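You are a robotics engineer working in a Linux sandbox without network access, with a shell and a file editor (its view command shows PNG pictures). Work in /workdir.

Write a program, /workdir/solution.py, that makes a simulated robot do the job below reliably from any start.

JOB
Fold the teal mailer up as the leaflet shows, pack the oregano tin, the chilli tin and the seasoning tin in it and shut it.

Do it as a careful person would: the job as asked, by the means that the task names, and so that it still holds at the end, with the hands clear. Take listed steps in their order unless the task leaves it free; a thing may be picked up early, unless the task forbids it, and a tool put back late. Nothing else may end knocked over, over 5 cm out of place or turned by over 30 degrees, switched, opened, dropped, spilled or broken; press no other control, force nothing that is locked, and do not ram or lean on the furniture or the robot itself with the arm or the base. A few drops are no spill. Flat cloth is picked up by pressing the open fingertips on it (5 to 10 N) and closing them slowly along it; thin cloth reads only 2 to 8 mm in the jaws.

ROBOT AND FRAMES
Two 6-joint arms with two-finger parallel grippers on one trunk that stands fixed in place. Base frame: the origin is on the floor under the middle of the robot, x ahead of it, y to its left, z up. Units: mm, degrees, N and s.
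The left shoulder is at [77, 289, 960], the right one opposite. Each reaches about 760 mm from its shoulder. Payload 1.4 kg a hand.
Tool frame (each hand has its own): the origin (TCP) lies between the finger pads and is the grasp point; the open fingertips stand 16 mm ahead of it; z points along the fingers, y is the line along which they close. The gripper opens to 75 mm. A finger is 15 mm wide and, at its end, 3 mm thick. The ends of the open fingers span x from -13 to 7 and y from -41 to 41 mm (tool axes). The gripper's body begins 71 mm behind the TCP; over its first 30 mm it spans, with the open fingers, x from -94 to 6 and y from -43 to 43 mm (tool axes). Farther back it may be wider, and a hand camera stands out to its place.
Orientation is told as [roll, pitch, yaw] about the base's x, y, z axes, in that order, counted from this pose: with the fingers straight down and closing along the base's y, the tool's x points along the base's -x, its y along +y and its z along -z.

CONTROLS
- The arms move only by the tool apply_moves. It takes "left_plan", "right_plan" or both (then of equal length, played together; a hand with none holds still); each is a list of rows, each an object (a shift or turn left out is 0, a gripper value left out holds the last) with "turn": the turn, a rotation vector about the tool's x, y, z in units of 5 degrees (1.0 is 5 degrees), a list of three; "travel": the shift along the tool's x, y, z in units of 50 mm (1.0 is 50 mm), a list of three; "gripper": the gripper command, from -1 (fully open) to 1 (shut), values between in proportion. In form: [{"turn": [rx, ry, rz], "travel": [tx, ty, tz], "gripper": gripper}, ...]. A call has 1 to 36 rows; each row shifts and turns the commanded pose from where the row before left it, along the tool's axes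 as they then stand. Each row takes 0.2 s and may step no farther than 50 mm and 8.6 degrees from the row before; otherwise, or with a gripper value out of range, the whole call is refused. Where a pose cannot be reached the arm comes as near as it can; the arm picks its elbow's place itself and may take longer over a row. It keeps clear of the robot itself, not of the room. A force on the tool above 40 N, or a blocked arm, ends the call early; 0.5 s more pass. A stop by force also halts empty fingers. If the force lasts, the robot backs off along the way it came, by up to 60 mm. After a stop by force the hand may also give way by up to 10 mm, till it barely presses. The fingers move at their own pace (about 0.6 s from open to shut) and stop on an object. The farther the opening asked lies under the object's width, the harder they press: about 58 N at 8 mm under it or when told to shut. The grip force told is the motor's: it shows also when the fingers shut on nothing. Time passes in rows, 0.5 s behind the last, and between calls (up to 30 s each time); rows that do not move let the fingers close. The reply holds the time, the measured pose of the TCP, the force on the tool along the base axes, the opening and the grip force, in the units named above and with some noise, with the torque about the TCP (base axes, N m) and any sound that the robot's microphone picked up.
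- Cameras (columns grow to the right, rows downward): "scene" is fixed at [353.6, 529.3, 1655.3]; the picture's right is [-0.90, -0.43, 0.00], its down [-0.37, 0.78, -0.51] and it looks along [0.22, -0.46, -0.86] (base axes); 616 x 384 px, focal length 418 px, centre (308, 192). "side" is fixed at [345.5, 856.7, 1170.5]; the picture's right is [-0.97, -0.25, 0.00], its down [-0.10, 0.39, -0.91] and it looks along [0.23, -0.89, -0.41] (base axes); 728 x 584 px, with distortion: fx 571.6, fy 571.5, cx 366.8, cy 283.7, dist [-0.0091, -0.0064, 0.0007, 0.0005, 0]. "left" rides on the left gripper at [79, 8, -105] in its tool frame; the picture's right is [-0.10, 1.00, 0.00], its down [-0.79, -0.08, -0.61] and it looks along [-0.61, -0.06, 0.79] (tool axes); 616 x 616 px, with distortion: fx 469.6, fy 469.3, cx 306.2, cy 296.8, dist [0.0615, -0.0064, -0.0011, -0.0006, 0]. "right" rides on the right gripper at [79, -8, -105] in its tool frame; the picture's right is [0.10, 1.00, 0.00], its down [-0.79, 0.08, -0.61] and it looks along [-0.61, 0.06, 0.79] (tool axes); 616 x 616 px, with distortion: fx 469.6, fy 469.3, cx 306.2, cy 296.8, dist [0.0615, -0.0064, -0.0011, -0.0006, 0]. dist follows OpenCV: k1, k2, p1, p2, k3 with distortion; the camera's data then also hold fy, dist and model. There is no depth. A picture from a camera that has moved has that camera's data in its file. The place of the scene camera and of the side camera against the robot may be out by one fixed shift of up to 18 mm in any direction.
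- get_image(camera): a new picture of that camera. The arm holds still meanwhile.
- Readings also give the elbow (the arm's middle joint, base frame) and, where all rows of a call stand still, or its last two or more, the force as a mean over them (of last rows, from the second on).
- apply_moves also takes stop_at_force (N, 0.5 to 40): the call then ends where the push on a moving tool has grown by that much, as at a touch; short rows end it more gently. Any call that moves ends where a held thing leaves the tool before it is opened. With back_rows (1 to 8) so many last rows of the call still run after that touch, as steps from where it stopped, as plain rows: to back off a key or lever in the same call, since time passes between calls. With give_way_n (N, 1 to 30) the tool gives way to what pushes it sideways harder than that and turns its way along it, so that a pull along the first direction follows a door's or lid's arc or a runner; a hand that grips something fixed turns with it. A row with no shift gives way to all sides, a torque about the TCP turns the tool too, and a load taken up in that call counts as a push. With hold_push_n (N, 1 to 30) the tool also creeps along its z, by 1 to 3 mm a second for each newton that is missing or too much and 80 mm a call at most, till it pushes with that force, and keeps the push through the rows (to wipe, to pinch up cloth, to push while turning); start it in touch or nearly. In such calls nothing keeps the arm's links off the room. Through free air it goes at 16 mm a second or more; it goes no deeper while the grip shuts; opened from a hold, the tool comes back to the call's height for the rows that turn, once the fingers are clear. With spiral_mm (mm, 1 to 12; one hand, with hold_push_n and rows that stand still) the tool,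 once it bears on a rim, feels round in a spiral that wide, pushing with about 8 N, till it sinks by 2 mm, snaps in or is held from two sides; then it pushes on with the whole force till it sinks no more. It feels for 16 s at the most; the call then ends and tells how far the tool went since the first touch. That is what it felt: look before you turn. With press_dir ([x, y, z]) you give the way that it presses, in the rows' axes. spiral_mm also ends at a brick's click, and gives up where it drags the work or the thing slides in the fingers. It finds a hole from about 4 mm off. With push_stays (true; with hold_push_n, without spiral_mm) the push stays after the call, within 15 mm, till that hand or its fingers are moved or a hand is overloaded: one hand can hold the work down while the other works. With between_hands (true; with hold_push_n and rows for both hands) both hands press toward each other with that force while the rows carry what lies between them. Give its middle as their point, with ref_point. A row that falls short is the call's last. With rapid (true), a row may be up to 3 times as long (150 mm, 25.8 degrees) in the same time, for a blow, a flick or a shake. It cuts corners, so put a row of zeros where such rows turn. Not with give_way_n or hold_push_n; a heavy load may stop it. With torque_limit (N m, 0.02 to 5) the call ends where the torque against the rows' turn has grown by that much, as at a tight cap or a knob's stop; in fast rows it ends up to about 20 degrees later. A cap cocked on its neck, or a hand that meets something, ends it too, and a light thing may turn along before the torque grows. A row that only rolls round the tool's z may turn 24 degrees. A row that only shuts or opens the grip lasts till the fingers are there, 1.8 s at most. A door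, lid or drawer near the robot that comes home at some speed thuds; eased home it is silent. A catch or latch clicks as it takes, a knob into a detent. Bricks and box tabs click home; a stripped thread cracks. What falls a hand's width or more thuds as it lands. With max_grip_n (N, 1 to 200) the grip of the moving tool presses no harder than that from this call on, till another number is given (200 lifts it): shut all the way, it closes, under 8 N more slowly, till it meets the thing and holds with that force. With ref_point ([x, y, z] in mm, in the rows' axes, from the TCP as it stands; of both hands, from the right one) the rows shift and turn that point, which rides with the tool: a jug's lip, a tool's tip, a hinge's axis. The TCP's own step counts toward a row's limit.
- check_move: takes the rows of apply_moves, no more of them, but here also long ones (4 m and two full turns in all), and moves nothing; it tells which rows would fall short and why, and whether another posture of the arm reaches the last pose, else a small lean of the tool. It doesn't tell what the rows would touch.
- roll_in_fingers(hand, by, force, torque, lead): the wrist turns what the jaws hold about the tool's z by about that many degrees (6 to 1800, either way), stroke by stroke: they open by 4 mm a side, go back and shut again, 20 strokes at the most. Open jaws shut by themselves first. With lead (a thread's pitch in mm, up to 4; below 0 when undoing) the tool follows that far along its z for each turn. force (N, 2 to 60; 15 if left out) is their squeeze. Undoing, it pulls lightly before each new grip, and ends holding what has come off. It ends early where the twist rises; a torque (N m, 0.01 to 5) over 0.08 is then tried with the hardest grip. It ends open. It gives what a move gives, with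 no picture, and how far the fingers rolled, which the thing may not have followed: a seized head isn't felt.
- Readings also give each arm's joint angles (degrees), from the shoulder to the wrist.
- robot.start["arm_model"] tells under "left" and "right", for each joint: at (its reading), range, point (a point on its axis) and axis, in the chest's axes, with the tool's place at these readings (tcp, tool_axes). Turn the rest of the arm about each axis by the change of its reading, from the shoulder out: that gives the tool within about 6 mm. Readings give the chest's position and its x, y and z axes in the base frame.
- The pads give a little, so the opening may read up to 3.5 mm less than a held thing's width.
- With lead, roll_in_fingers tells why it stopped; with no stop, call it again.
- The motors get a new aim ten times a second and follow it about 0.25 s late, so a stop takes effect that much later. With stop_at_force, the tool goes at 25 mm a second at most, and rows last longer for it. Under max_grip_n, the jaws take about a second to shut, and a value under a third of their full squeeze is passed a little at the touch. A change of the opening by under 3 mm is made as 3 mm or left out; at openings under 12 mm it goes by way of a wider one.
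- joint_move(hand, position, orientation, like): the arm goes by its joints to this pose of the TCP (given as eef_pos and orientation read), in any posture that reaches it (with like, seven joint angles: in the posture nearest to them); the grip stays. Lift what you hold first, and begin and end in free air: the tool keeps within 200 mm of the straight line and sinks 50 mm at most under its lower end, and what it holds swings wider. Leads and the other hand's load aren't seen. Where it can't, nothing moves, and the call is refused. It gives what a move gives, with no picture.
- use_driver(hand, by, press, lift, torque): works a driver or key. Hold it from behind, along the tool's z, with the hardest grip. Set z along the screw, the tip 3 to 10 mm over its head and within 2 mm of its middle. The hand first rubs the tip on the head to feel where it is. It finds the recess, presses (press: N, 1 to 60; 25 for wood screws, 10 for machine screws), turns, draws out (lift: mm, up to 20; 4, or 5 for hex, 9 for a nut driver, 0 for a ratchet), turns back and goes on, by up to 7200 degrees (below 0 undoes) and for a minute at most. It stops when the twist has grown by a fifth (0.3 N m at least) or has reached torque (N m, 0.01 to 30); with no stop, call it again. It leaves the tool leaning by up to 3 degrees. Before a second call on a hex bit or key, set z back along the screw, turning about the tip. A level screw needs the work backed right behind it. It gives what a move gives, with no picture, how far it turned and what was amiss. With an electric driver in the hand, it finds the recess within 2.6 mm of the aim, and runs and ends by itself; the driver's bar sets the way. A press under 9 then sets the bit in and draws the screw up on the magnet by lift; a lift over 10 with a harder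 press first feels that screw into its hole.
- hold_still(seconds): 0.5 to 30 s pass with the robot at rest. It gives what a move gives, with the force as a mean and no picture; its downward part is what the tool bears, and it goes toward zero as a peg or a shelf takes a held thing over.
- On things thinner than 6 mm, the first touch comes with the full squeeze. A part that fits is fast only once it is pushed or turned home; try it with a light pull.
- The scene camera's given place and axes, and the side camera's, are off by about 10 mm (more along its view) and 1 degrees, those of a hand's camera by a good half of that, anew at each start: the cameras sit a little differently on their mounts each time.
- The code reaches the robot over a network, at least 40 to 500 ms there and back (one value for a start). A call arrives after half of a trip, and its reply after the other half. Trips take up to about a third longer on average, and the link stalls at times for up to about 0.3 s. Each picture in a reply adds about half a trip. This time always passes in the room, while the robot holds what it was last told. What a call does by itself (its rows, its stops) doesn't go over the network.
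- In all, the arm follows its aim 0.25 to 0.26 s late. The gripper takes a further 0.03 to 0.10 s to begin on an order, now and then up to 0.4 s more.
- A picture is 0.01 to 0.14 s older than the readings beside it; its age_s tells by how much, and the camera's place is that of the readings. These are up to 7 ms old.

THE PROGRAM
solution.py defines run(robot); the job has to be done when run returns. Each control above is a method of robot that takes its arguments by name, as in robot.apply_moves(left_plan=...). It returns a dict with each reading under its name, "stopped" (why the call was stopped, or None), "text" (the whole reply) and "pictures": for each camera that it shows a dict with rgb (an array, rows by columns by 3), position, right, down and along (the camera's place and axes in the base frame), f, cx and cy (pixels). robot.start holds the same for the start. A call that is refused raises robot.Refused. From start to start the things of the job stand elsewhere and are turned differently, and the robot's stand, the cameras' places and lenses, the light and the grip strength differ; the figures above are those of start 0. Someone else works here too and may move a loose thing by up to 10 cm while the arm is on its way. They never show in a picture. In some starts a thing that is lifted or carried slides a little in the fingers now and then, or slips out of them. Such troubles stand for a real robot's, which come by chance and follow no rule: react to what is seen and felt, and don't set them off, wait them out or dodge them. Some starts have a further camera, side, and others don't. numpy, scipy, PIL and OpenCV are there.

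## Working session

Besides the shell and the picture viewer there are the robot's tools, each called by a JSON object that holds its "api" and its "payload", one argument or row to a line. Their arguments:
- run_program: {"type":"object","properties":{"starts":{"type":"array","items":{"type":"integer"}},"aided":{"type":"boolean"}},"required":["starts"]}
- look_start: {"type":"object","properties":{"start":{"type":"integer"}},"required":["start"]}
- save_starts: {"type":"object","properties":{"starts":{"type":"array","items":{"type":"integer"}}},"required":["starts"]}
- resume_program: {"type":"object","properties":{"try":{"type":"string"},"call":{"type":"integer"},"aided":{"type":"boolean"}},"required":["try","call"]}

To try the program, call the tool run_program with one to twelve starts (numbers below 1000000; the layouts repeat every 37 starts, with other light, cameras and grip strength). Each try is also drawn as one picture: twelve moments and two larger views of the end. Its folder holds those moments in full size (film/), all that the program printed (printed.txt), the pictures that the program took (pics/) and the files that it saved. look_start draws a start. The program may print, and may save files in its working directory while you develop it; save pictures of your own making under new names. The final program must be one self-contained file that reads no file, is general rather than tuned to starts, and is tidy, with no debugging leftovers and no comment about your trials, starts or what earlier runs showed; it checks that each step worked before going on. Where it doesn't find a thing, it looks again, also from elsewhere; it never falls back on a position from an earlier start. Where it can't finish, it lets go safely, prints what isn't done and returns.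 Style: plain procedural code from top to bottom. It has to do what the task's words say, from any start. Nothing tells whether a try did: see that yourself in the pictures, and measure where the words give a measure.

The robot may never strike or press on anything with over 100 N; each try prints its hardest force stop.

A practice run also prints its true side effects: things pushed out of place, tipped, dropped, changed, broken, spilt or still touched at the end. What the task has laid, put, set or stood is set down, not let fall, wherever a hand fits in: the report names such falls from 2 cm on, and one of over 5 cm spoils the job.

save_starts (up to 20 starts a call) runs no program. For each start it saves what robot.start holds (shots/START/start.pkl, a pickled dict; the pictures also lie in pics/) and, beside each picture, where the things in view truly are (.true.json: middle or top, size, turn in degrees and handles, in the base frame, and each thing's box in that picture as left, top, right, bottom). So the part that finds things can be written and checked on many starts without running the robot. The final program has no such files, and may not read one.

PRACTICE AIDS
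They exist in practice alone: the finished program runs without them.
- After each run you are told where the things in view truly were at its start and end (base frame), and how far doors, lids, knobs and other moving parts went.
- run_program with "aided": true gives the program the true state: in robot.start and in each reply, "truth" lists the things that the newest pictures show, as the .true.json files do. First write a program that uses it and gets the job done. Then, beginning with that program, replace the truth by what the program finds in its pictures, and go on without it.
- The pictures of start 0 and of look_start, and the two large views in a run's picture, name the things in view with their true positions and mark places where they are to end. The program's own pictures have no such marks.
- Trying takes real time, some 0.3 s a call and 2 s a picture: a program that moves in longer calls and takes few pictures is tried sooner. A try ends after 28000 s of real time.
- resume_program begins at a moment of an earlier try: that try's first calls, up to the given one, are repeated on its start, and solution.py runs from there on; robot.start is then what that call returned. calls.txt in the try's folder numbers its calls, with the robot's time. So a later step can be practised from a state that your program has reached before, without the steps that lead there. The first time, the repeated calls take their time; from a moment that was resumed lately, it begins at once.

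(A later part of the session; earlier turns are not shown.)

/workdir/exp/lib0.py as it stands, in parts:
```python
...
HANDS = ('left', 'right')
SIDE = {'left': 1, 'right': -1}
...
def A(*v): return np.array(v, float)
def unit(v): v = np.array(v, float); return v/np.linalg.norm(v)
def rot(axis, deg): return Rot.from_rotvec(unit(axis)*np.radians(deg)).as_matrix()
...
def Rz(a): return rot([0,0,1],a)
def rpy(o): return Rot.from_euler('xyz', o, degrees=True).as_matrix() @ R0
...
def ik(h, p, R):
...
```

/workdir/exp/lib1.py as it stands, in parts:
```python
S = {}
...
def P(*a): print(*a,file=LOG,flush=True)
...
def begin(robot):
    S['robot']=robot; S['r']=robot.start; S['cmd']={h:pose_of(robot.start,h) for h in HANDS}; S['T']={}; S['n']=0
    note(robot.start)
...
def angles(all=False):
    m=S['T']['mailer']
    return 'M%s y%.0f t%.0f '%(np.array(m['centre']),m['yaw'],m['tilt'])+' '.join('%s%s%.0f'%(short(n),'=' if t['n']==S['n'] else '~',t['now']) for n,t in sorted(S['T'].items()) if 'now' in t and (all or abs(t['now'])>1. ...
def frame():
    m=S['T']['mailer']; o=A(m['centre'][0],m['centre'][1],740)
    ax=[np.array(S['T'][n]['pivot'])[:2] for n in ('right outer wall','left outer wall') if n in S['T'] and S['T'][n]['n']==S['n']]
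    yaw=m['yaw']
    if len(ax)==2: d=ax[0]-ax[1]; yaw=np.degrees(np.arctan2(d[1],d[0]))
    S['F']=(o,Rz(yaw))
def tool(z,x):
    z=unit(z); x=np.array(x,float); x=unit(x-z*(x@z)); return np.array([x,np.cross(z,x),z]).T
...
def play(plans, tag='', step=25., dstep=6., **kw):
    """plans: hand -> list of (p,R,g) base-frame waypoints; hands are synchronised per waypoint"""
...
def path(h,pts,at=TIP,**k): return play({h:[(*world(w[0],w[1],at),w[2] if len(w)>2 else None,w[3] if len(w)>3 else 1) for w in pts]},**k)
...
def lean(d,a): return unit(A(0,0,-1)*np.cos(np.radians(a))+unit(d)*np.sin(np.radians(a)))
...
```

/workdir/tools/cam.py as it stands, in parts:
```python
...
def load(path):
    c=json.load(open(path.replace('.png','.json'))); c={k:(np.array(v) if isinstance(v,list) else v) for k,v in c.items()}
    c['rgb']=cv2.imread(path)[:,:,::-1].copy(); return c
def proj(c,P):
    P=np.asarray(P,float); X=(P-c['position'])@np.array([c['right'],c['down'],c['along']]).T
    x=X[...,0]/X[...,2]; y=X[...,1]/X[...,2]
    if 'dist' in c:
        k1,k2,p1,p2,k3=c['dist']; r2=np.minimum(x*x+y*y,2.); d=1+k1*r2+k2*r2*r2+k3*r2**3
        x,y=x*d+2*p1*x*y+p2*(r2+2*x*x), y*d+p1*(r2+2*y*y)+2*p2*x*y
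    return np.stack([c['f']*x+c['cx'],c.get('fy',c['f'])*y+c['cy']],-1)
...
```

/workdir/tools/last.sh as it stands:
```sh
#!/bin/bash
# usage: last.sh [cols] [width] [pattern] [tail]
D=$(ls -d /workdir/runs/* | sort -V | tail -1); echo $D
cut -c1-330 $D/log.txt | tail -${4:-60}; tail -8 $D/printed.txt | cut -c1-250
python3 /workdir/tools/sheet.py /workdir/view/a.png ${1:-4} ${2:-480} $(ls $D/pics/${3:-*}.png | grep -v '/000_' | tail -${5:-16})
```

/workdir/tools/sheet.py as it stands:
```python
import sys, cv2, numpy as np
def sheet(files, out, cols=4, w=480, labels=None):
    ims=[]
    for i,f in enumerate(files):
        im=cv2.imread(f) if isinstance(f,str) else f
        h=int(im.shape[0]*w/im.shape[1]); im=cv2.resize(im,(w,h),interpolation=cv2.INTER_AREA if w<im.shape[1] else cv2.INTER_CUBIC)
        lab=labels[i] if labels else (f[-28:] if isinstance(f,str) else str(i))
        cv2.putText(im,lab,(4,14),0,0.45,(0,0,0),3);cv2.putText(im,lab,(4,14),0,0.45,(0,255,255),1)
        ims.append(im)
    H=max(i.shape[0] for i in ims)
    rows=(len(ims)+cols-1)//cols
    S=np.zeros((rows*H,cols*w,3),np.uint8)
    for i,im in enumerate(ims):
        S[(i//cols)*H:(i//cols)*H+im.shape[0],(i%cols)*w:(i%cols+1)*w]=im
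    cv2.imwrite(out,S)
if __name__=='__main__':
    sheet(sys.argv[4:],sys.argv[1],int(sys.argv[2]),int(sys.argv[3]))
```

View /workdir/view/a.png

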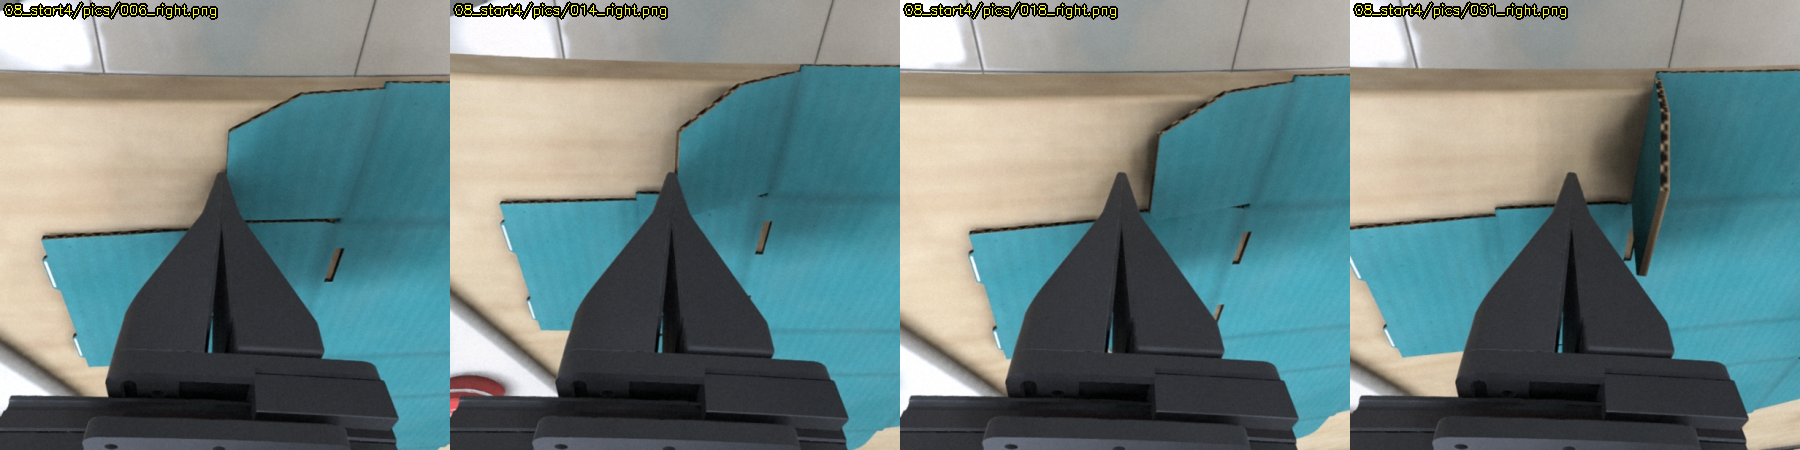

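```bash
cd /workdir
cat > exp/vis.py <<'EOF'
from scipy.ndimage import map_coordinates
CARD = 2.9
TABLE = 740.

def mirrored(half):
    return half + [(-x, y) for x, y in reversed(half)]

# name: (parent, a point of the crease, crease axis, outline), in the flat blank's own frame
PANELS = {
    'floor': (None, (0, 0), (1, 0), [(98.3, -59), (98.3, 59), (-98.3, 59), (-98.3, -59)]),
    'front': ('floor', (0, -59), (-1, 0), mirrored([(4, -111.8), (8, -114.5), (11, -122), (95, -122), (95, -59)])),
    'back': ('floor', (0, 59), (1, 0), mirrored([(95, 59), (95, 122)])),
    'lid': ('back', (0, 122), (1, 0), mirrored([(87, 122), (87, 236.2)])),
    'tuck': ('lid', (0, 236.2), (1, 0), mirrored([(82, 236.2), (82, 272), (79.5, 282), (72, 289.5), (62, 292)])),
}
for _side, _s in (('R', 1), ('L', -1)):
    for _name, _parent, _x, _outline in (
            ('front ear', 'front', 95, [(95, -120), (125, -118), (150, -104), (150, -64), (148, -62), (95, -62)]),
            ('back ear', 'back', 95, [(95, 62), (148, 62), (150, 64), (150, 104), (125, 118), (95, 120)]),
            ('outer', 'floor', 98.3, [(98.3, -60), (161.4, -60), (161.4, 60), (98.3, 60)]),
            ('top', 'outer ' + _side, 161.4, [(161.4, -56.5), (168, -56.5), (168, 56.5), (161.4, 56.5)]),
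            ('inner', 'top ' + _side, 168, [(168, -56.3), (229.5, -53.5), (229.5, 53.5), (168, 56.3)]),
            ('wing', 'lid', 87, [(87, 124), (100, 127.5), (110, 133), (120, 142), (130, 155), (140.5, 173),
                                 (140.5, 209), (87, 227.5)])):
        PANELS[_name + ' ' + _side] = (_parent, (_s * _x, 0), (0, -_s), [(_s * x, y) for x, y in _outline][::_s])
SLOTS = [[(x - 2.2, y - 12), (x - 2.2, y + 12), (x + 2.2, y + 12), (x + 2.2, y - 12)]
         for x in (-91.7, 91.7) for y in (-31, 31)]


def edge_samples(name, spacing=5.):
    """Points along a panel's rim, their outward normals, and whether the rim is cut there or a crease."""
    creases = [(A(*v[1]), A(*v[2])) for k, v in PANELS.items() if v[0] and name in (k, v[0])]
    others = [np.float32(v[3]) for k, v in PANELS.items() if k == PANELS[name][0] or v[0] == name]
    points, normals, cut = [], [], []
    for loop in [PANELS[name][3]] + (SLOTS if name == 'floor' else []):
        for a, b in zip(np.array(loop, float), np.roll(np.array(loop, float), -1, 0)):
            count = max(1, int(np.linalg.norm(b - a) / spacing))
            normal = unit([b[1] - a[1], a[0] - b[0]])
            for k in range(count):
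                p = a + (b - a) * (k + .5) / count
                points.append([*p, 0])
                normals.append([*normal, 0])
                cut.append(all(cv2.pointPolygonTest(o, tuple(p + .4 * normal), False) < 0 for o in others))
    return np.array(points), np.array(normals), np.array(cut)


EDGES = {name: edge_samples(name) for name in PANELS}


def panel_poses(angles):
    """Each panel's turn and shift, from its middle plane in the flat blank to the mailer's frame."""
    poses = {}
    for name, (parent, point, axis, _) in PANELS.items():
        if parent is None:
            poses[name] = (np.eye(3), A(0, 0, CARD / 2))
        else:
            R, t = poses[parent]
            turn = cv2.Rodrigues(A(*axis, 0) * np.radians(angles.get(name, 0.)))[0]
            poses[name] = (R @ turn, t + R @ (A(*point, 0) - turn @ A(*point, 0)))
    return poses


def pixels(pic, P):
    """Pixels of points given in the camera's axes."""
    z = np.maximum(P[..., 2], 1.)
    x, y = P[..., 0] / z, P[..., 1] / z
    k1, k2, p1, p2, k3 = pic.get('dist', np.zeros(5))
    r2 = np.minimum(x * x + y * y, 2.)
    d = 1 + r2 * (k1 + r2 * (k2 + r2 * k3))
    u = x * d + 2 * p1 * x * y + p2 * (r2 + 2 * x * x)
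    v = y * d + 2 * p2 * x * y + p1 * (r2 + 2 * y * y)
    return np.stack([pic['f'] * u + pic['cx'], pic.get('fy', pic['f']) * v + pic['cy']], -1)


def rays(pic, uv):
    """Directions of pixels in the camera's axes."""
    K = np.array([[pic['f'], 0, pic['cx']], [0, pic.get('fy', pic['f']), pic['cy']], [0, 0, 1]])
    xy = cv2.undistortPoints(np.array(uv, float).reshape(-1, 1, 2), K, np.array(pic.get('dist', np.zeros(5)), float))
    return np.c_[xy.reshape(-1, 2), np.ones(len(xy))]


def camera_pose(pic):
    return np.array(pic['position'], float), Rot.from_matrix(np.array([pic['right'], pic['down'], pic['along']]).T).as_matrix()


def colours(pic):
    """Adds to a picture how teal each pixel is, and masks of the card and of the robot's dark parts."""
    if 'teal' not in pic:
        rgb = cv2.GaussianBlur(np.array(pic['rgb'], np.float32), (0, 0), .7)
        r, g, b = rgb[..., 0], rgb[..., 1], rgb[..., 2]
        pic['teal'] = np.minimum(g, b * 1.15) - r
        pic['light'] = g
        pic['card'] = (pic['teal'] > .27 * g + 3) & (b < 1.45 * g)
        grey = (rgb.max(2) - rgb.min(2) < .3 * g + 8) & ~pic['card']
        dark = grey & (g < .6 * np.percentile(g, 85))
        pic['robot'] = cv2.morphologyEx(dark.astype(np.uint8), cv2.MORPH_OPEN, np.ones((7, 7), np.uint8))
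    return pic


def first_hit(poses, eye, points):
    """For the rays from the eye through the points: how far along (1 is the point) they first meet card, and which panel."""
    best, which = np.full(len(points), np.inf), np.full(len(points), -1)
    for index, (name, (R, t)) in enumerate(poses.items()):
        e, d = (eye - t) @ R, (points - eye) @ R
        s = (np.sign(e[2]) * CARD / 2 - e[2]) / np.where(abs(d[:, 2]) < 1e-9, 1e-9, d[:, 2])
        x, y = e[0] + s * d[:, 0], e[1] + s * d[:, 1]
        inside = np.zeros(len(points), bool)
        outline = PANELS[name][3]
        for (x0, y0), (x1, y1) in zip(outline, outline[1:] + outline[:1]):
            if y0 != y1:
                inside ^= ((y0 > y) != (y1 > y)) & (x < x0 + (y - y0) * (x1 - x0) / (y1 - y0))
        hit = inside & (s > 0) & (s < best)
        best[hit], which[hit] = s[hit], index
    return best, which


def visible_edges(pic, eye, axes, angles):
    """Rim points of the faces that the camera sees, and where they and their outward normals fall in the picture."""
    poses = panel_poses(angles)
    local, index, world, out, cut, facing = [], [], [], [], [], []
    for k, (name, (R, t)) in enumerate(poses.items()):
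        p, n, c = EDGES[name]
        side = np.sign((eye - t) @ R[:, 2])
        p = p + A(0, 0, side * CARD / 2)
        w = p @ R.T + t
        local.append(p), index.append(np.full(len(p), k)), world.append(w), out.append(n @ R.T), cut.append(c)
        facing.append(abs((eye - w) @ R[:, 2]) / np.linalg.norm(eye - w, axis=1))
    local, index, world, out, cut, facing = map(np.concatenate, (local, index, world, out, cut, facing))
    along = np.cross(out, np.array([R[:, 2] for R, _ in poses.values()])[index])
    C = (world - eye) @ axes
    uv = pixels(pic, C)
    tangent = pixels(pic, C + along @ axes) - uv
    normal = tangent[:, ::-1] * (1, -1) / np.maximum(np.linalg.norm(tangent, axis=1, keepdims=True), 1e-6)
    normal *= np.sign(((pixels(pic, C + out @ axes) - uv) * normal).sum(1))[:, None]
    h, w = pic['rgb'].shape[:2]
    keep = (C[:, 2] > 30) & (facing > .12) & (uv > 4).all(1) & (uv < (w - 5, h - 5)).all(1)
    keep &= (abs(C[:, :2]) < 1.1 * C[:, 2:]).all(1) & (np.linalg.norm(tangent, axis=1) > .2 * pic['f'] / C[:, 2])
    local, index, world, out, cut, uv, normal, C = (a[keep] for a in (local, index, world, out, cut, uv, normal, C))
    shift = (np.c_[normal, np.zeros(len(uv))] * C[:, 2:] / pic['f']) @ axes.T
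    seen = (first_hit(poses, eye, world - 1.5 * shift)[1] == index) & (first_hit(poses, eye, world + 3 * shift)[0] > .97)
    behind = first_hit(poses, eye, world + (3 + 1.2 * CARD * pic['f'] / C[:, 2:]) * shift)[1] >= 0
    rim = ((eye - world) * out).sum(1) / np.linalg.norm(eye - world, axis=1) * CARD * pic['f'] / C[:, 2]
    use = seen & np.where(cut, ~behind | (rim > 1.), ~behind & (rim < 0))
    return {'local': local[use], 'index': index[use], 'uv': uv[use], 'normal': normal[use]}


def find_edges(pic, edges, reach):
    """For each rim point, how far along its normal the teal ends in the picture, and whether that was seen."""
    s = np.arange(-reach - 3, reach + 3.1, .5)
    at = edges['uv'][:, None] + s[None, :, None] * edges['normal'][:, None]
    take = lambda key, order: map_coordinates(pic[key], [at[..., 1], at[..., 0]], order=order, mode='nearest')
    teal, light, robot = take('teal', 1), take('light', 1), take('robot', 0)
    drop = teal[:, 4:-8] - teal[:, 8:-4]
    inner, level = teal[:, 1:-11], light[:, 1:-11]
    outer = np.minimum(teal[:, 9:-3], teal[:, 11:-1])
    good = (inner > .22 * level + 2) & (outer < .6 * inner) & (robot[:, 12:] == 0) & (robot[:, :-12] == 0) & (robot[:, 9:-3] == 0)
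    score = np.where(good, np.minimum(drop / np.maximum(inner, 1), .6) + .001 * drop, 0) * np.exp(-.5 * (s[6:-6] / reach) ** 2)
    k = score.argmax(1)
    rows = np.arange(len(k))
    found = score[rows, k] > .15
    window = np.clip(k[:, None] + 6 + np.arange(-5, 6), 0, len(s) - 1)
    profile = np.clip(teal[rows[:, None], window] / np.maximum(inner[rows, k], 1)[:, None], 0, 1)
    profile = np.minimum.accumulate(profile, axis=1)
    floor = profile[:, -1:]
    width = ((profile - floor) / np.maximum(1 - floor, .2)).sum(1)
    hidden = robot[:, len(s) // 2 - 6:len(s) // 2 + 7].any(1)
    return s[k + 6] + (width - 5.5) * .5, found, hidden


def fit_view(pic, eye, axes, angles, free={}, reaches=(20, 12, 7, 4, 3), pivot=None, spread=(12., 4.)):
    """Fits the camera's pose in the mailer's frame, and the angles of the free creases, to the card's edges."""
    colours(pic)
    pivot = eye if pivot is None else pivot
    names = list(free)
    sigma = np.r_[[spread[0]] * 3, [spread[1]] * 3, [free[n] for n in names]]

    def state(x):
        turn = cv2.Rodrigues(np.radians(x[3:6]))[0]
        return pivot + x[:3] + turn @ (eye - pivot), turn @ axes, {**angles, **{n: angles.get(n, 0.) + d for n, d in zip(names, x[6:])}}

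    def project(x, edges):
        e, ax, an = state(x)
        poses = list(panel_poses(an).values())
        R, t = np.array([p[0] for p in poses])[edges['index']], np.array([p[1] for p in poses])[edges['index']]
        return (pixels(pic, (np.einsum('nij,nj->ni', R, edges['local']) + t - e) @ ax) * edges['normal']).sum(1)

    x = np.zeros(len(sigma))
    for reach in reaches:
        edges = visible_edges(pic, *state(x))
        if len(edges['uv']) < 12:
            return None
        offset, found, hidden = find_edges(pic, edges, reach)
        base = project(x, edges)
        J = np.array([(project(x + .02 * d, edges) - base) / .02 for d in np.eye(len(x))]).T
        step = np.zeros(len(x))
        for scale in (.5, .35, .25, .2, .2):
            residual = offset - J @ step
            weight = found / (1 + (residual / (scale * reach)) ** 2) ** 2 / (1.5 + .15 * reach) ** 2
            H = J.T @ (J * weight[:, None]) + np.diag(sigma ** -2.)
            step = np.linalg.solve(H, J.T @ (weight * offset) - x / sigma ** 2)
        x = x + step
    e, ax, an = state(x)
    good = found & (abs(offset - J @ step) < 1.5)
    counts = {n: (int((good & (edges['index'] == k)).sum()), int(((good | ~hidden) & (edges['index'] == k)).sum())) for k, n in enumerate(PANELS)}
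    return {'eye': e, 'axes': ax, 'angles': an, 'cov': np.linalg.inv(H), 'good': int(good.sum()), 'seen': int((good | ~hidden).sum()),
            'counts': counts, 'x': x, 'edges': edges, 'offset': offset, 'ok': good, 'hidden': hidden}


def top_view(pic, eye, axes, layer, centre, half, cell, height, fill=0.):
    """A layer of the picture laid out on a level plane: rows run along y, columns along x."""
    steps = np.arange(-half, half + cell / 2, cell)
    x, y = np.meshgrid(centre[0] + steps, centre[1] + steps)
    C = (np.stack([x, y, np.full_like(x, height)], -1) - eye) @ axes
    uv = np.where((abs(C[..., :2]) < 1.1 * C[..., 2:]).all(-1)[..., None], pixels(pic, C), -9).astype(np.float32)
    return cv2.remap(np.float32(layer), uv[..., 0], uv[..., 1], cv2.INTER_LINEAR, borderValue=fill)


def match_blank(views, centre, reach, yaws, cell=5.):
    """The place and turn at which the flat blank's outline best covers the teal in the views."""
    half = int(320 / cell)
    evidence = 0
    for pic, eye, axes in views:
        rgb = np.float32(colours(pic)['rgb'])
        layer = pic['card'] * 1. - (rgb[..., 0] > rgb[..., 2] * 1.08 + 3) - .15 * (~pic['card'] & (pic['robot'] == 0))
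        evidence = evidence + top_view(pic, eye, axes, layer, centre, (half + int(reach / cell)) * cell, cell, TABLE + CARD)
    best = (-np.inf,)
    for yaw in yaws:
        shape = np.zeros((2 * half + 1,) * 2, np.uint8)
        for _, _, _, outline in PANELS.values():
            cv2.fillPoly(shape, [np.int32(np.round((np.array(outline) @ Rz(yaw)[:2, :2].T / cell + half) * 16))], 1, shift=4)
        ring = cv2.dilate(shape, np.ones((11, 11), np.uint8)) - shape
        score = cv2.matchTemplate(evidence, np.float32(shape), cv2.TM_CCORR) - cv2.matchTemplate(np.maximum(evidence, -.3), np.float32(ring), cv2.TM_CCORR)
        row, col = np.unravel_index(score.argmax(), score.shape)
        best = max(best, (score.max() / shape.sum(), centre[0] + (col - int(reach / cell)) * cell, centre[1] + (row - int(reach / cell)) * cell, yaw))
    return best
EOF
cat > exp/dbg.py <<'EOF'
def overlay(pic, fit, text=''):
    im = np.ascontiguousarray(pic['rgb'][:, :, ::-1]).copy()
    if fit is not None:
        e = visible_edges(pic, fit['eye'], fit['axes'], fit['angles']); off, found, hidden = find_edges(pic, e, 3)
        for uv, o, f, hd in zip(e['uv'], off, found, hidden):
            col = (0,255,0) if f and abs(o)<1.5 else (255,128,0) if hd else (0,0,255)
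            cv2.circle(im, tuple(np.int32(uv*16)), 22, col, -1, cv2.LINE_AA, 4)
    cv2.putText(im, text, (4, im.shape[0]-8), 0, .55, (0,0,0), 3); cv2.putText(im, text, (4, im.shape[0]-8), 0, .55, (255,255,255), 1)
    return im
EOF
cat > /tmp/t.py <<'EOF'
import sys,glob; sys.path.insert(0,'tools'); from cam import load; from sheet import sheet
for f in('lib0','vis','dbg'): exec(open(f'/workdir/exp/{f}.py').read())
ims=[]
for i in range(37):
    s=pickle.load(open(f'shots/{i}/start.pkl','rb')); m=json.load(open(f'shots/{i}/pics/000_scene.true.json'))['things'][0]
    t=time.time()
    b=match_blank([(s['pictures'][c],*camera_pose(s['pictures'][c])) for c in('scene','left','right')],(420,120),300,range(-180,180,5))
    pic=s['pictures']['left']; e,ax=camera_pose(pic)
    b2=match_blank([(pic,e,ax)],b[1:3],50,b[3]+np.arange(-10,11,2.5),4.)
    F=Rz(b2[3]); o=A(b2[1],b2[2],TABLE)
    t1=time.time()
    fit=fit_view(pic,F.T@(e-o),F.T@ax,{},reaches=(25,20,14,10,7,4,3))
    print(i,m['name'],'%.2f'%b[0],np.array(b[1:])-[*m['centre'][:2],m['yaw']],'%.2f'%b2[0],np.array(b2[1:])-[*m['centre'][:2],m['yaw']],fit and (fit['good'],fit['seen'],fit['x']),'%.1f %.1f'%(t1-t,time.time()-t1))
    ims.append(overlay(pic,fit))
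sheet(ims[:20],'view/a.png',5,400)
EOF
python3 /tmp/t.py
```

```text
0 teal mailer 1.57 [-10.   2.   2.] 0.92 [  6.  -30.   -5.5] (268, 284, array([ 5.5, 12.7, -2.1, -1.3,  1.3, -0.6])) 0.6 0.1
1 teal mailer 1.39 [ 0. -5.  1.] 0.76 [-8. 11. -4.] (202, 211, array([-28.4,   7.5,  -7. ,  -0.5,  -2.8,  -1.8])) 0.5 0.1
2 teal mailer 1.59 [ 3. -9.  1.] 0.61 [-25.   7.   1.] (171, 188, array([-18.7, -23.3,  -7.4,   2.6,  -2.2,   0.6])) 0.5 0.1
3 teal mailer 1.46 [11.  5.  1.] 0.60 [ 7.   1.  -1.5] (139, 148, array([-2.6,  8.2,  0.4, -1.2, -0.3,  0.1])) 0.6 0.1
4 teal mailer 1.64 [-11.  16.   1.] 0.82 [-19.  20.   1.] (226, 253, array([-10.2, -21.7,  -6.2,   2.1,  -1.9,   0.8])) 0.6 0.1
5 teal mailer 1.68 [-13. -15.  -1.] 0.82 [ 19. -11.  -1.] (215, 226, array([ 5.2, 17. ,  4.8, -2. ,  0.6, -0.2])) 0.5 0.1
6 teal mailer 2.02 [16. -7.  0.] 0.80 [ 16. -31.   0.] (270, 297, array([17.2, 28.3, -3.1, -3.4,  2. ,  1.6])) 0.5 0.1
7 teal mailer 1.65 [10.  6.  0.] 0.59 [-10.  10.   0.] (231, 241, array([ -4.4, -20.2,  -5.1,   2.4,  -0.1,  -0.9])) 0.5 0.1
8 teal mailer 1.33 [-7.  5.  5.] 0.67 [ 17. -19.   0.] (226, 255, array([19.6,  4.9,  9.6, -1.1,  1.7,  1.2])) 0.6 0.1
9 teal mailer 1.77 [  1. -22.  -1.] 0.73 [-7. -6. -1.] (200, 218, array([-0.7, -5.9, -4.5,  1. ,  0.2, -0.1])) 0.6 0.1
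10 teal mailer 1.60 [14.  6.  2.] 0.64 [ 18.  -10.    4.5] (175, 178, array([ 4.7, 23. , -1.1, -2.1, -0.1,  0.4])) 0.6 0.1
11 teal mailer 1.47 [10. -5.  4.] 0.64 [-2. 11.  4.] (160, 177, array([-11.5,  -2. ,   3.3,  -0.1,  -1. ,  -0.1])) 0.5 0.1
12 teal mailer 1.87 [ 1. 17.  1.] 0.79 [ -3. -23.   1.] (244, 271, array([20.5, -3.3,  1. ,  0.4,  2.8,  0.7])) 0.6 0.1
13 teal mailer 1.63 [-22. -11.  -1.] 0.82 [-14.   21.   -3.5] (289, 318, array([ -7.2, -32.8, -11.2,   4.1,  -0. ,  -1.9])) 0.5 0.1
14 teal mailer 1.78 [ 8. -2. -2.] 0.89 [12.  -6.   0.5] (251, 268, array([ 7.4, 13.5,  4.9, -1.4,  0.5,  1. ])) 0.5 0.1
15 teal mailer 1.52 [ -6. -13.  -3.] 0.55 [-18. -25.   2.] (225, 242, array([ 23.5, -27.8,  -4. ,   2.9,   2. ,   2.7])) 0.6 0.1
16 teal mailer 1.71 [ 1. -9.  1.] 0.82 [5. 7. 1.] (202, 219, array([ -0. ,   7.6, -11.5,  -0. ,   0.6,  -0.4])) 0.6 0.1
17 teal mailer 1.52 [ 0. 17. -1.] 0.65 [32. -7. -1.] (187, 202, array([ 7.4, 45.7,  8.7, -5.3,  1.8, -3.1])) 0.5 0.1
18 teal mailer 1.56 [ 20. -10.  -1.] 0.61 [  8. -14.  -1.] (165, 173, array([10.4,  9.1,  8.1, -1.5,  2.5, -0.9])) 0.6 0.1
19 teal mailer 1.89 [ 5. -5.  0.] 0.86 [ 9. -1.  5.] (209, 229, array([ 0.3,  5.3,  2.2, -0.5, -0.3,  0.3])) 0.5 0.1
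20 teal mailer 1.20 [ 8. 21. -3.] 0.66 [  8.  -11.   -0.5] (178, 183, array([ -2.4,  21.6, -12.2,  -0.9,  -0.5,   1. ])) 0.4 0.1
21 teal mailer 1.95 [ 11. -11.  -2.] 0.79 [  3. -19.  -2.] (239, 258, array([13.8, 18.1,  8.5, -2.4,  1.7,  0.2])) 0.5 0.1
22 teal mailer 1.73 [ 1. -7. -2.] 0.65 [  1. -15.  -2.] (235, 271, array([ 6.4, 14.6,  4.8, -2.1,  1. ,  0.3])) 0.6 0.1
23 teal mailer 1.66 [-8.  8. -2.] 0.67 [-28.   0.   3.] (188, 203, array([26.6, 16. , -3. , -1.7,  2.9,  1.3])) 0.6 0.1
24 teal mailer 1.63 [ 31. -44.   0.] 0.90 [  3.  -16.   -2.5] (276, 303, array([12.4,  9.9,  3.5, -1.3,  2. , -0.1])) 0.6 0.1
25 teal mailer 1.52 [-12.  27.   2.] 0.71 [ 12.  -17.   -0.5] (206, 229, array([16.5, -8.9, 17.7, -0.1,  2.3,  1.2])) 0.5 0.1
26 teal mailer 1.79 [-10. -11.   0.] 0.78 [-14.    1.   -2.5] (185, 210, array([  8.7, -12.9,  -1.7,   1.3,   0.6,   0.2])) 0.5 0.1
27 teal mailer 1.55 [-39.  -6.   0.] 0.68 [ -3.  -14.   -2.5] (211, 224, array([12.4, -0.6,  8.7, -0.9,  1.4,  0.1])) 0.6 0.1
28 teal mailer 1.61 [-6.  7.  2.] 0.77 [-2.  -9.  -0.5] (248, 285, array([-0.8, -0.5,  0.5,  0.1,  0.3, -0.2])) 0.5 0.1
29 teal mailer 1.47 [-5.  7. -3.] 0.68 [ 3.  -1.  -5.5] (251, 287, array([-18.8,  -1.2,   8.4,   0.1,  -0.3,  -1.9])) 0.5 0.1
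30 teal mailer 1.43 [-14. -15.   1.] 0.48 [-26.   9.  -4.] (256, 287, array([-42.7, -23.3,   1.8,   3. ,  -1.6,  -3.4])) 0.5 0.1
31 teal mailer 1.57 [ 27. -28.   0.] 0.73 [ 39. -20.  -5.] (193, 203, array([-8.9, 40.5, -2.3, -3.5,  0.2, -2.7])) 0.5 0.1
32 teal mailer 1.61 [-1.  0. -1.] 0.74 [ 15.  -20.   -3.5] (234, 248, array([ 6.3, 16.3, 23.7, -3.2,  1.4, -0.1])) 0.5 0.1
33 teal mailer 1.59 [17. -3. -3.] 0.80 [  5. -27.   2.] (275, 294, array([28.6,  4.1, -2.2, -0.1,  2.7,  1.8])) 0.5 0.1
34 teal mailer 1.69 [ -5. -24.   1.] 0.79 [-17.  -4.   6.] (205, 222, array([17. , -9.8,  0.4,  0.7,  1.4,  1.8])) 0.5 0.1
35 teal mailer 1.69 [-25.   8.  -1.] 0.63 [-5.  -8.   1.5] (144, 162, array([-3.1, -0.8, -2.5,  0.3, -0.4, -0.6])) 0.5 0.1
36 teal mailer 1.62 [ 6. -8.  0.] 0.85 [-10.  -24.   -2.5] (232, 258, array([14.1, -3.8, -1.3,  0.8,  1.7, -0.3])) 0.6 0.1
```

View /workdir/view/a.png

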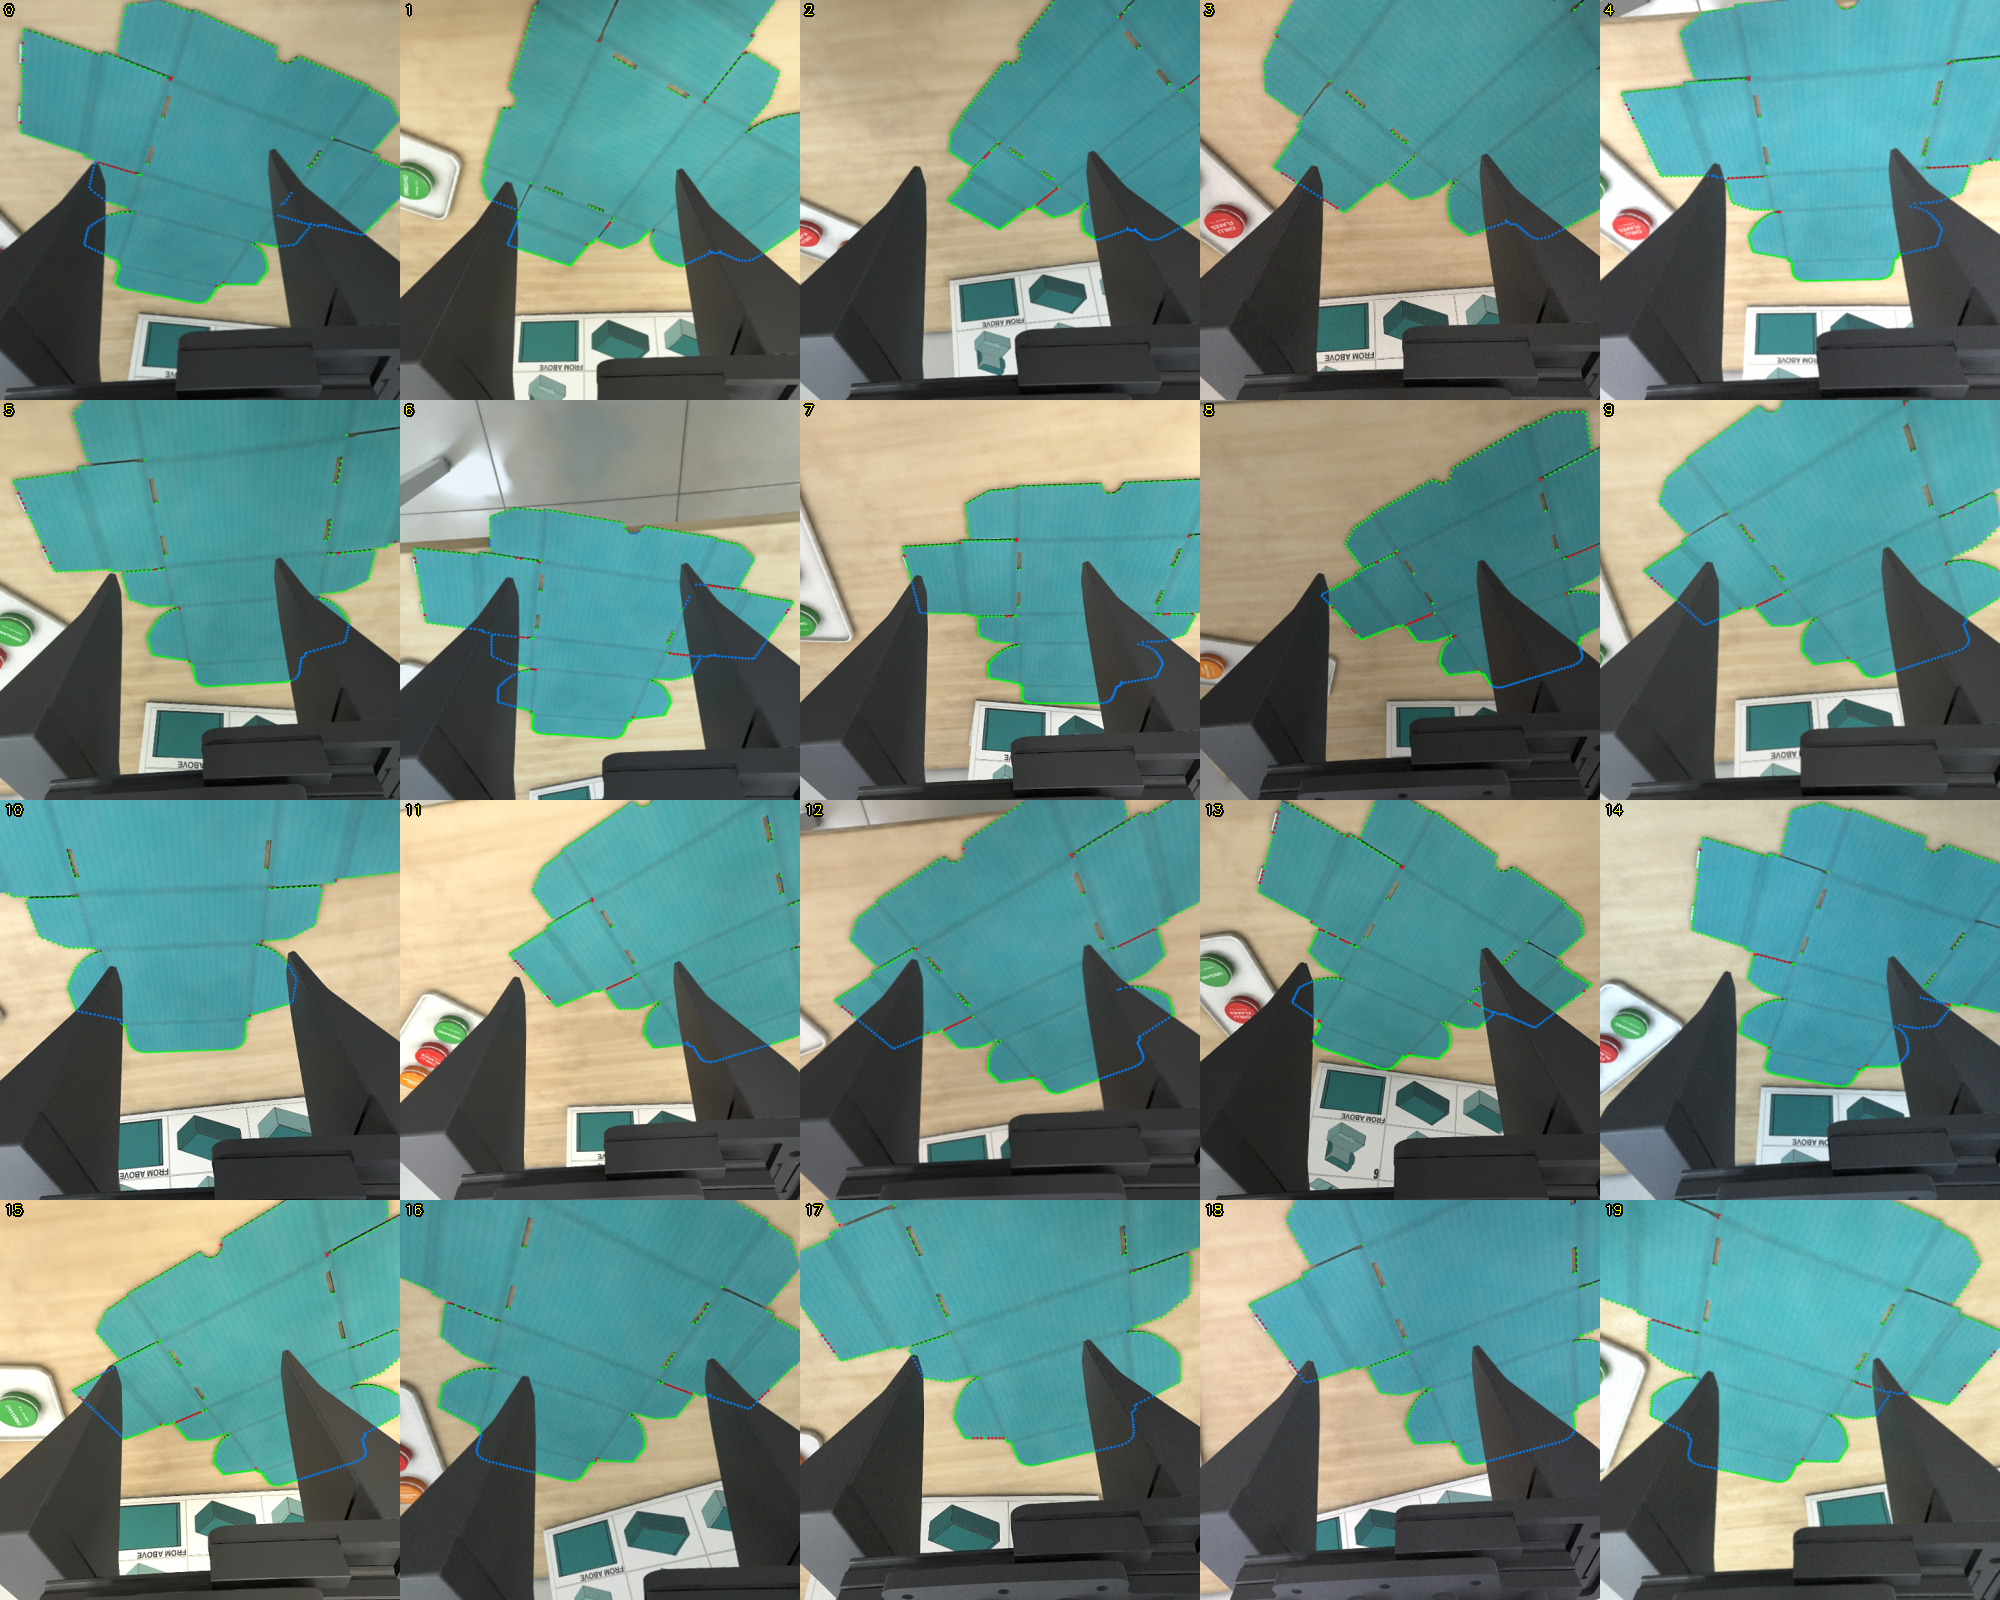

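```bash
cd /workdir; cat > exp/e4.py <<'EOF'
def run(robot):
    begin(robot); frame()
    rng=np.random.default_rng(1); data=[]
    for h in HANDS:
        s=SIDE[h]; other='right' if h=='left' else 'left'
        play({other:[(A(280,-s*380,930),rpy([0,0,0]),-1)]})
        k=0
        while k<22:
            p=A(rng.uniform(-130,130)-s*40,rng.uniform(-110,90),rng.uniform(25,130))
            z=lean(rot(Z,rng.uniform(-100,100))@unit(A(s*.8,.6,0)),rng.uniform(0,45))
            R=tool(z,rot(Z,rng.uniform(-80,80)-s*25)@-Y)
            pw,Rw=world(p,R)
            if ik(h,pw,Rw)[1]<12 or (pw+Rw@A(85,0,-100))[2]<800 or (pw+Rw@A(-95,0,-60))[2]<780: continue
            r=play({h:[(pw,Rw,-1 if k%2==0 else 1,5)]}); c=pic(h); k+=1
            data.append((h,{a:b for a,b in r.items() if a not in('truth','pictures')},c,S['F'],(pw,Rw)))
    pickle.dump(data,open('data.pkl','wb'))
EOF
cat exp/lib0.py exp/lib1.py exp/e4.py > solution.py
cat > /tmp/t.py <<'EOF'
import sys,glob; sys.path.insert(0,'tools'); from cam import load; from sheet import sheet
for f in('lib0','vis','dbg'): exec(open(f'/workdir/exp/{f}.py').read())
from collections import defaultdict
acc=defaultdict(list); names=list(PANELS)
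for i in range(37):
    s=pickle.load(open(f'shots/{i}/start.pkl','rb')); m=json.load(open(f'shots/{i}/pics/000_scene.true.json'))['things'][0]
    pic=s['pictures']['left']; e,ax=camera_pose(pic)
    b2=match_blank([(pic,e,ax)],m['centre'],50,m['yaw']+np.arange(-10,11,2.5),4.)
    F=Rz(b2[3]); o=A(b2[1],b2[2],TABLE)
    fit=fit_view(pic,F.T@(e-o),F.T@ax,{},reaches=(25,20,14,10,7,4,3,3,3))
    E=visible_edges(pic,fit['eye'],fit['axes'],{}); off,found,_=find_edges(pic,E,3)
    for l,k,uv,n,o_,f in zip(E['local'],E['index'],E['uv'],E['normal'],off,found):
        if not f: continue
        d=rays(pic,[uv+o_*n])[0]@fit['axes'].T; w=fit['eye']+d*(CARD-fit['eye'][2])/d[2]
        pts,nn,_=EDGES[names[k]]; j=np.argmin(np.linalg.norm(pts[:,:2]-l[:2],axis=1))
        acc[(names[k].rstrip(' RL'),tuple(np.round([nn[j][0]*np.sign(l[0]),nn[j][1]],2)))].append((w-l)[:2]@nn[j][:2])
for k in sorted(acc): 
    if len(acc[k])>10: print(k[0],[float(a) for a in k[1]],len(acc[k]),'%.2f +- %.2f'%(np.median(acc[k]),np.std(acc[k])))
ims=[]
for i in (0,6,8,15):
  for h in HANDS:
    im=cv2.imread(f'shots/{i}/pics/000_{h}.png'); ims.append(im[190:330,120:520])
sheet(ims,'view/a.png',2,900)
EOF
python3 /tmp/t.py
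```

```text
back [1.0, 0.0] 64 0.81 +- 0.36
back ear [0.0, -1.0] 345 -0.88 +- 0.55
back ear [0.07, 1.0] 315 -0.52 +- 0.31
back ear [0.49, 0.87] 289 -0.40 +- 0.36
back ear [1.0, 0.0] 444 -0.23 +- 0.24
floor [-1.0, 0.0] 244 -0.27 +- 0.33
floor [-0.0, -1.0] 118 -0.20 +- 0.25
floor [1.0, 0.0] 15 -0.05 +- 0.07
front [-0.93, -0.37] 45 -0.53 +- 0.36
front [-0.56, -0.83] 47 -0.10 +- 0.27
front [0.0, -1.0] 713 -0.02 +- 0.11
front [1.0, 0.0] 59 0.94 +- 0.46
front ear [0.07, -1.0] 232 0.07 +- 0.14
front ear [0.49, -0.87] 180 0.10 +- 0.13
front ear [1.0, 0.0] 322 0.01 +- 0.24
inner [0.05, -1.0] 374 -0.13 +- 0.14
inner [0.05, 1.0] 494 -0.49 +- 0.32
inner [1.0, 0.0] 615 0.28 +- 0.86
lid [0.0, 1.0] 48 -0.12 +- 0.59
lid [1.0, 0.0] 98 0.65 +- 0.91
outer [0.0, -1.0] 349 0.08 +- 0.32
outer [0.0, 1.0] 135 -0.00 +- 0.31
outer [1.0, 0.0] 68 0.71 +- 0.35
top [0.0, -1.0] 40 -0.09 +- 0.20
top [0.0, 1.0] 52 -0.72 +- 0.27
top [1.0, 0.0] 15 2.04 +- 0.80
tuck [0.0, 1.0] 512 0.09 +- 0.28
tuck [0.24, 0.97] 83 -0.03 +- 0.35
tuck [0.71, 0.71] 82 -0.43 +- 0.30
tuck [0.97, 0.24] 83 -0.20 +- 0.26
tuck [1.0, 0.0] 308 -0.01 +- 0.24
wing [0.26, -0.97] 108 -0.34 +- 0.58
wing [0.33, 0.95] 480 1.46 +- 0.57
wing [0.48, -0.88] 123 -0.41 +- 0.31
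wing [0.67, -0.74] 118 -0.60 +- 0.24
wing [0.79, -0.61] 169 -0.51 +- 0.24
wing [0.86, -0.5] 199 -0.10 +- 0.26
wing [1.0, 0.0] 313 0.15 +- 0.26
```

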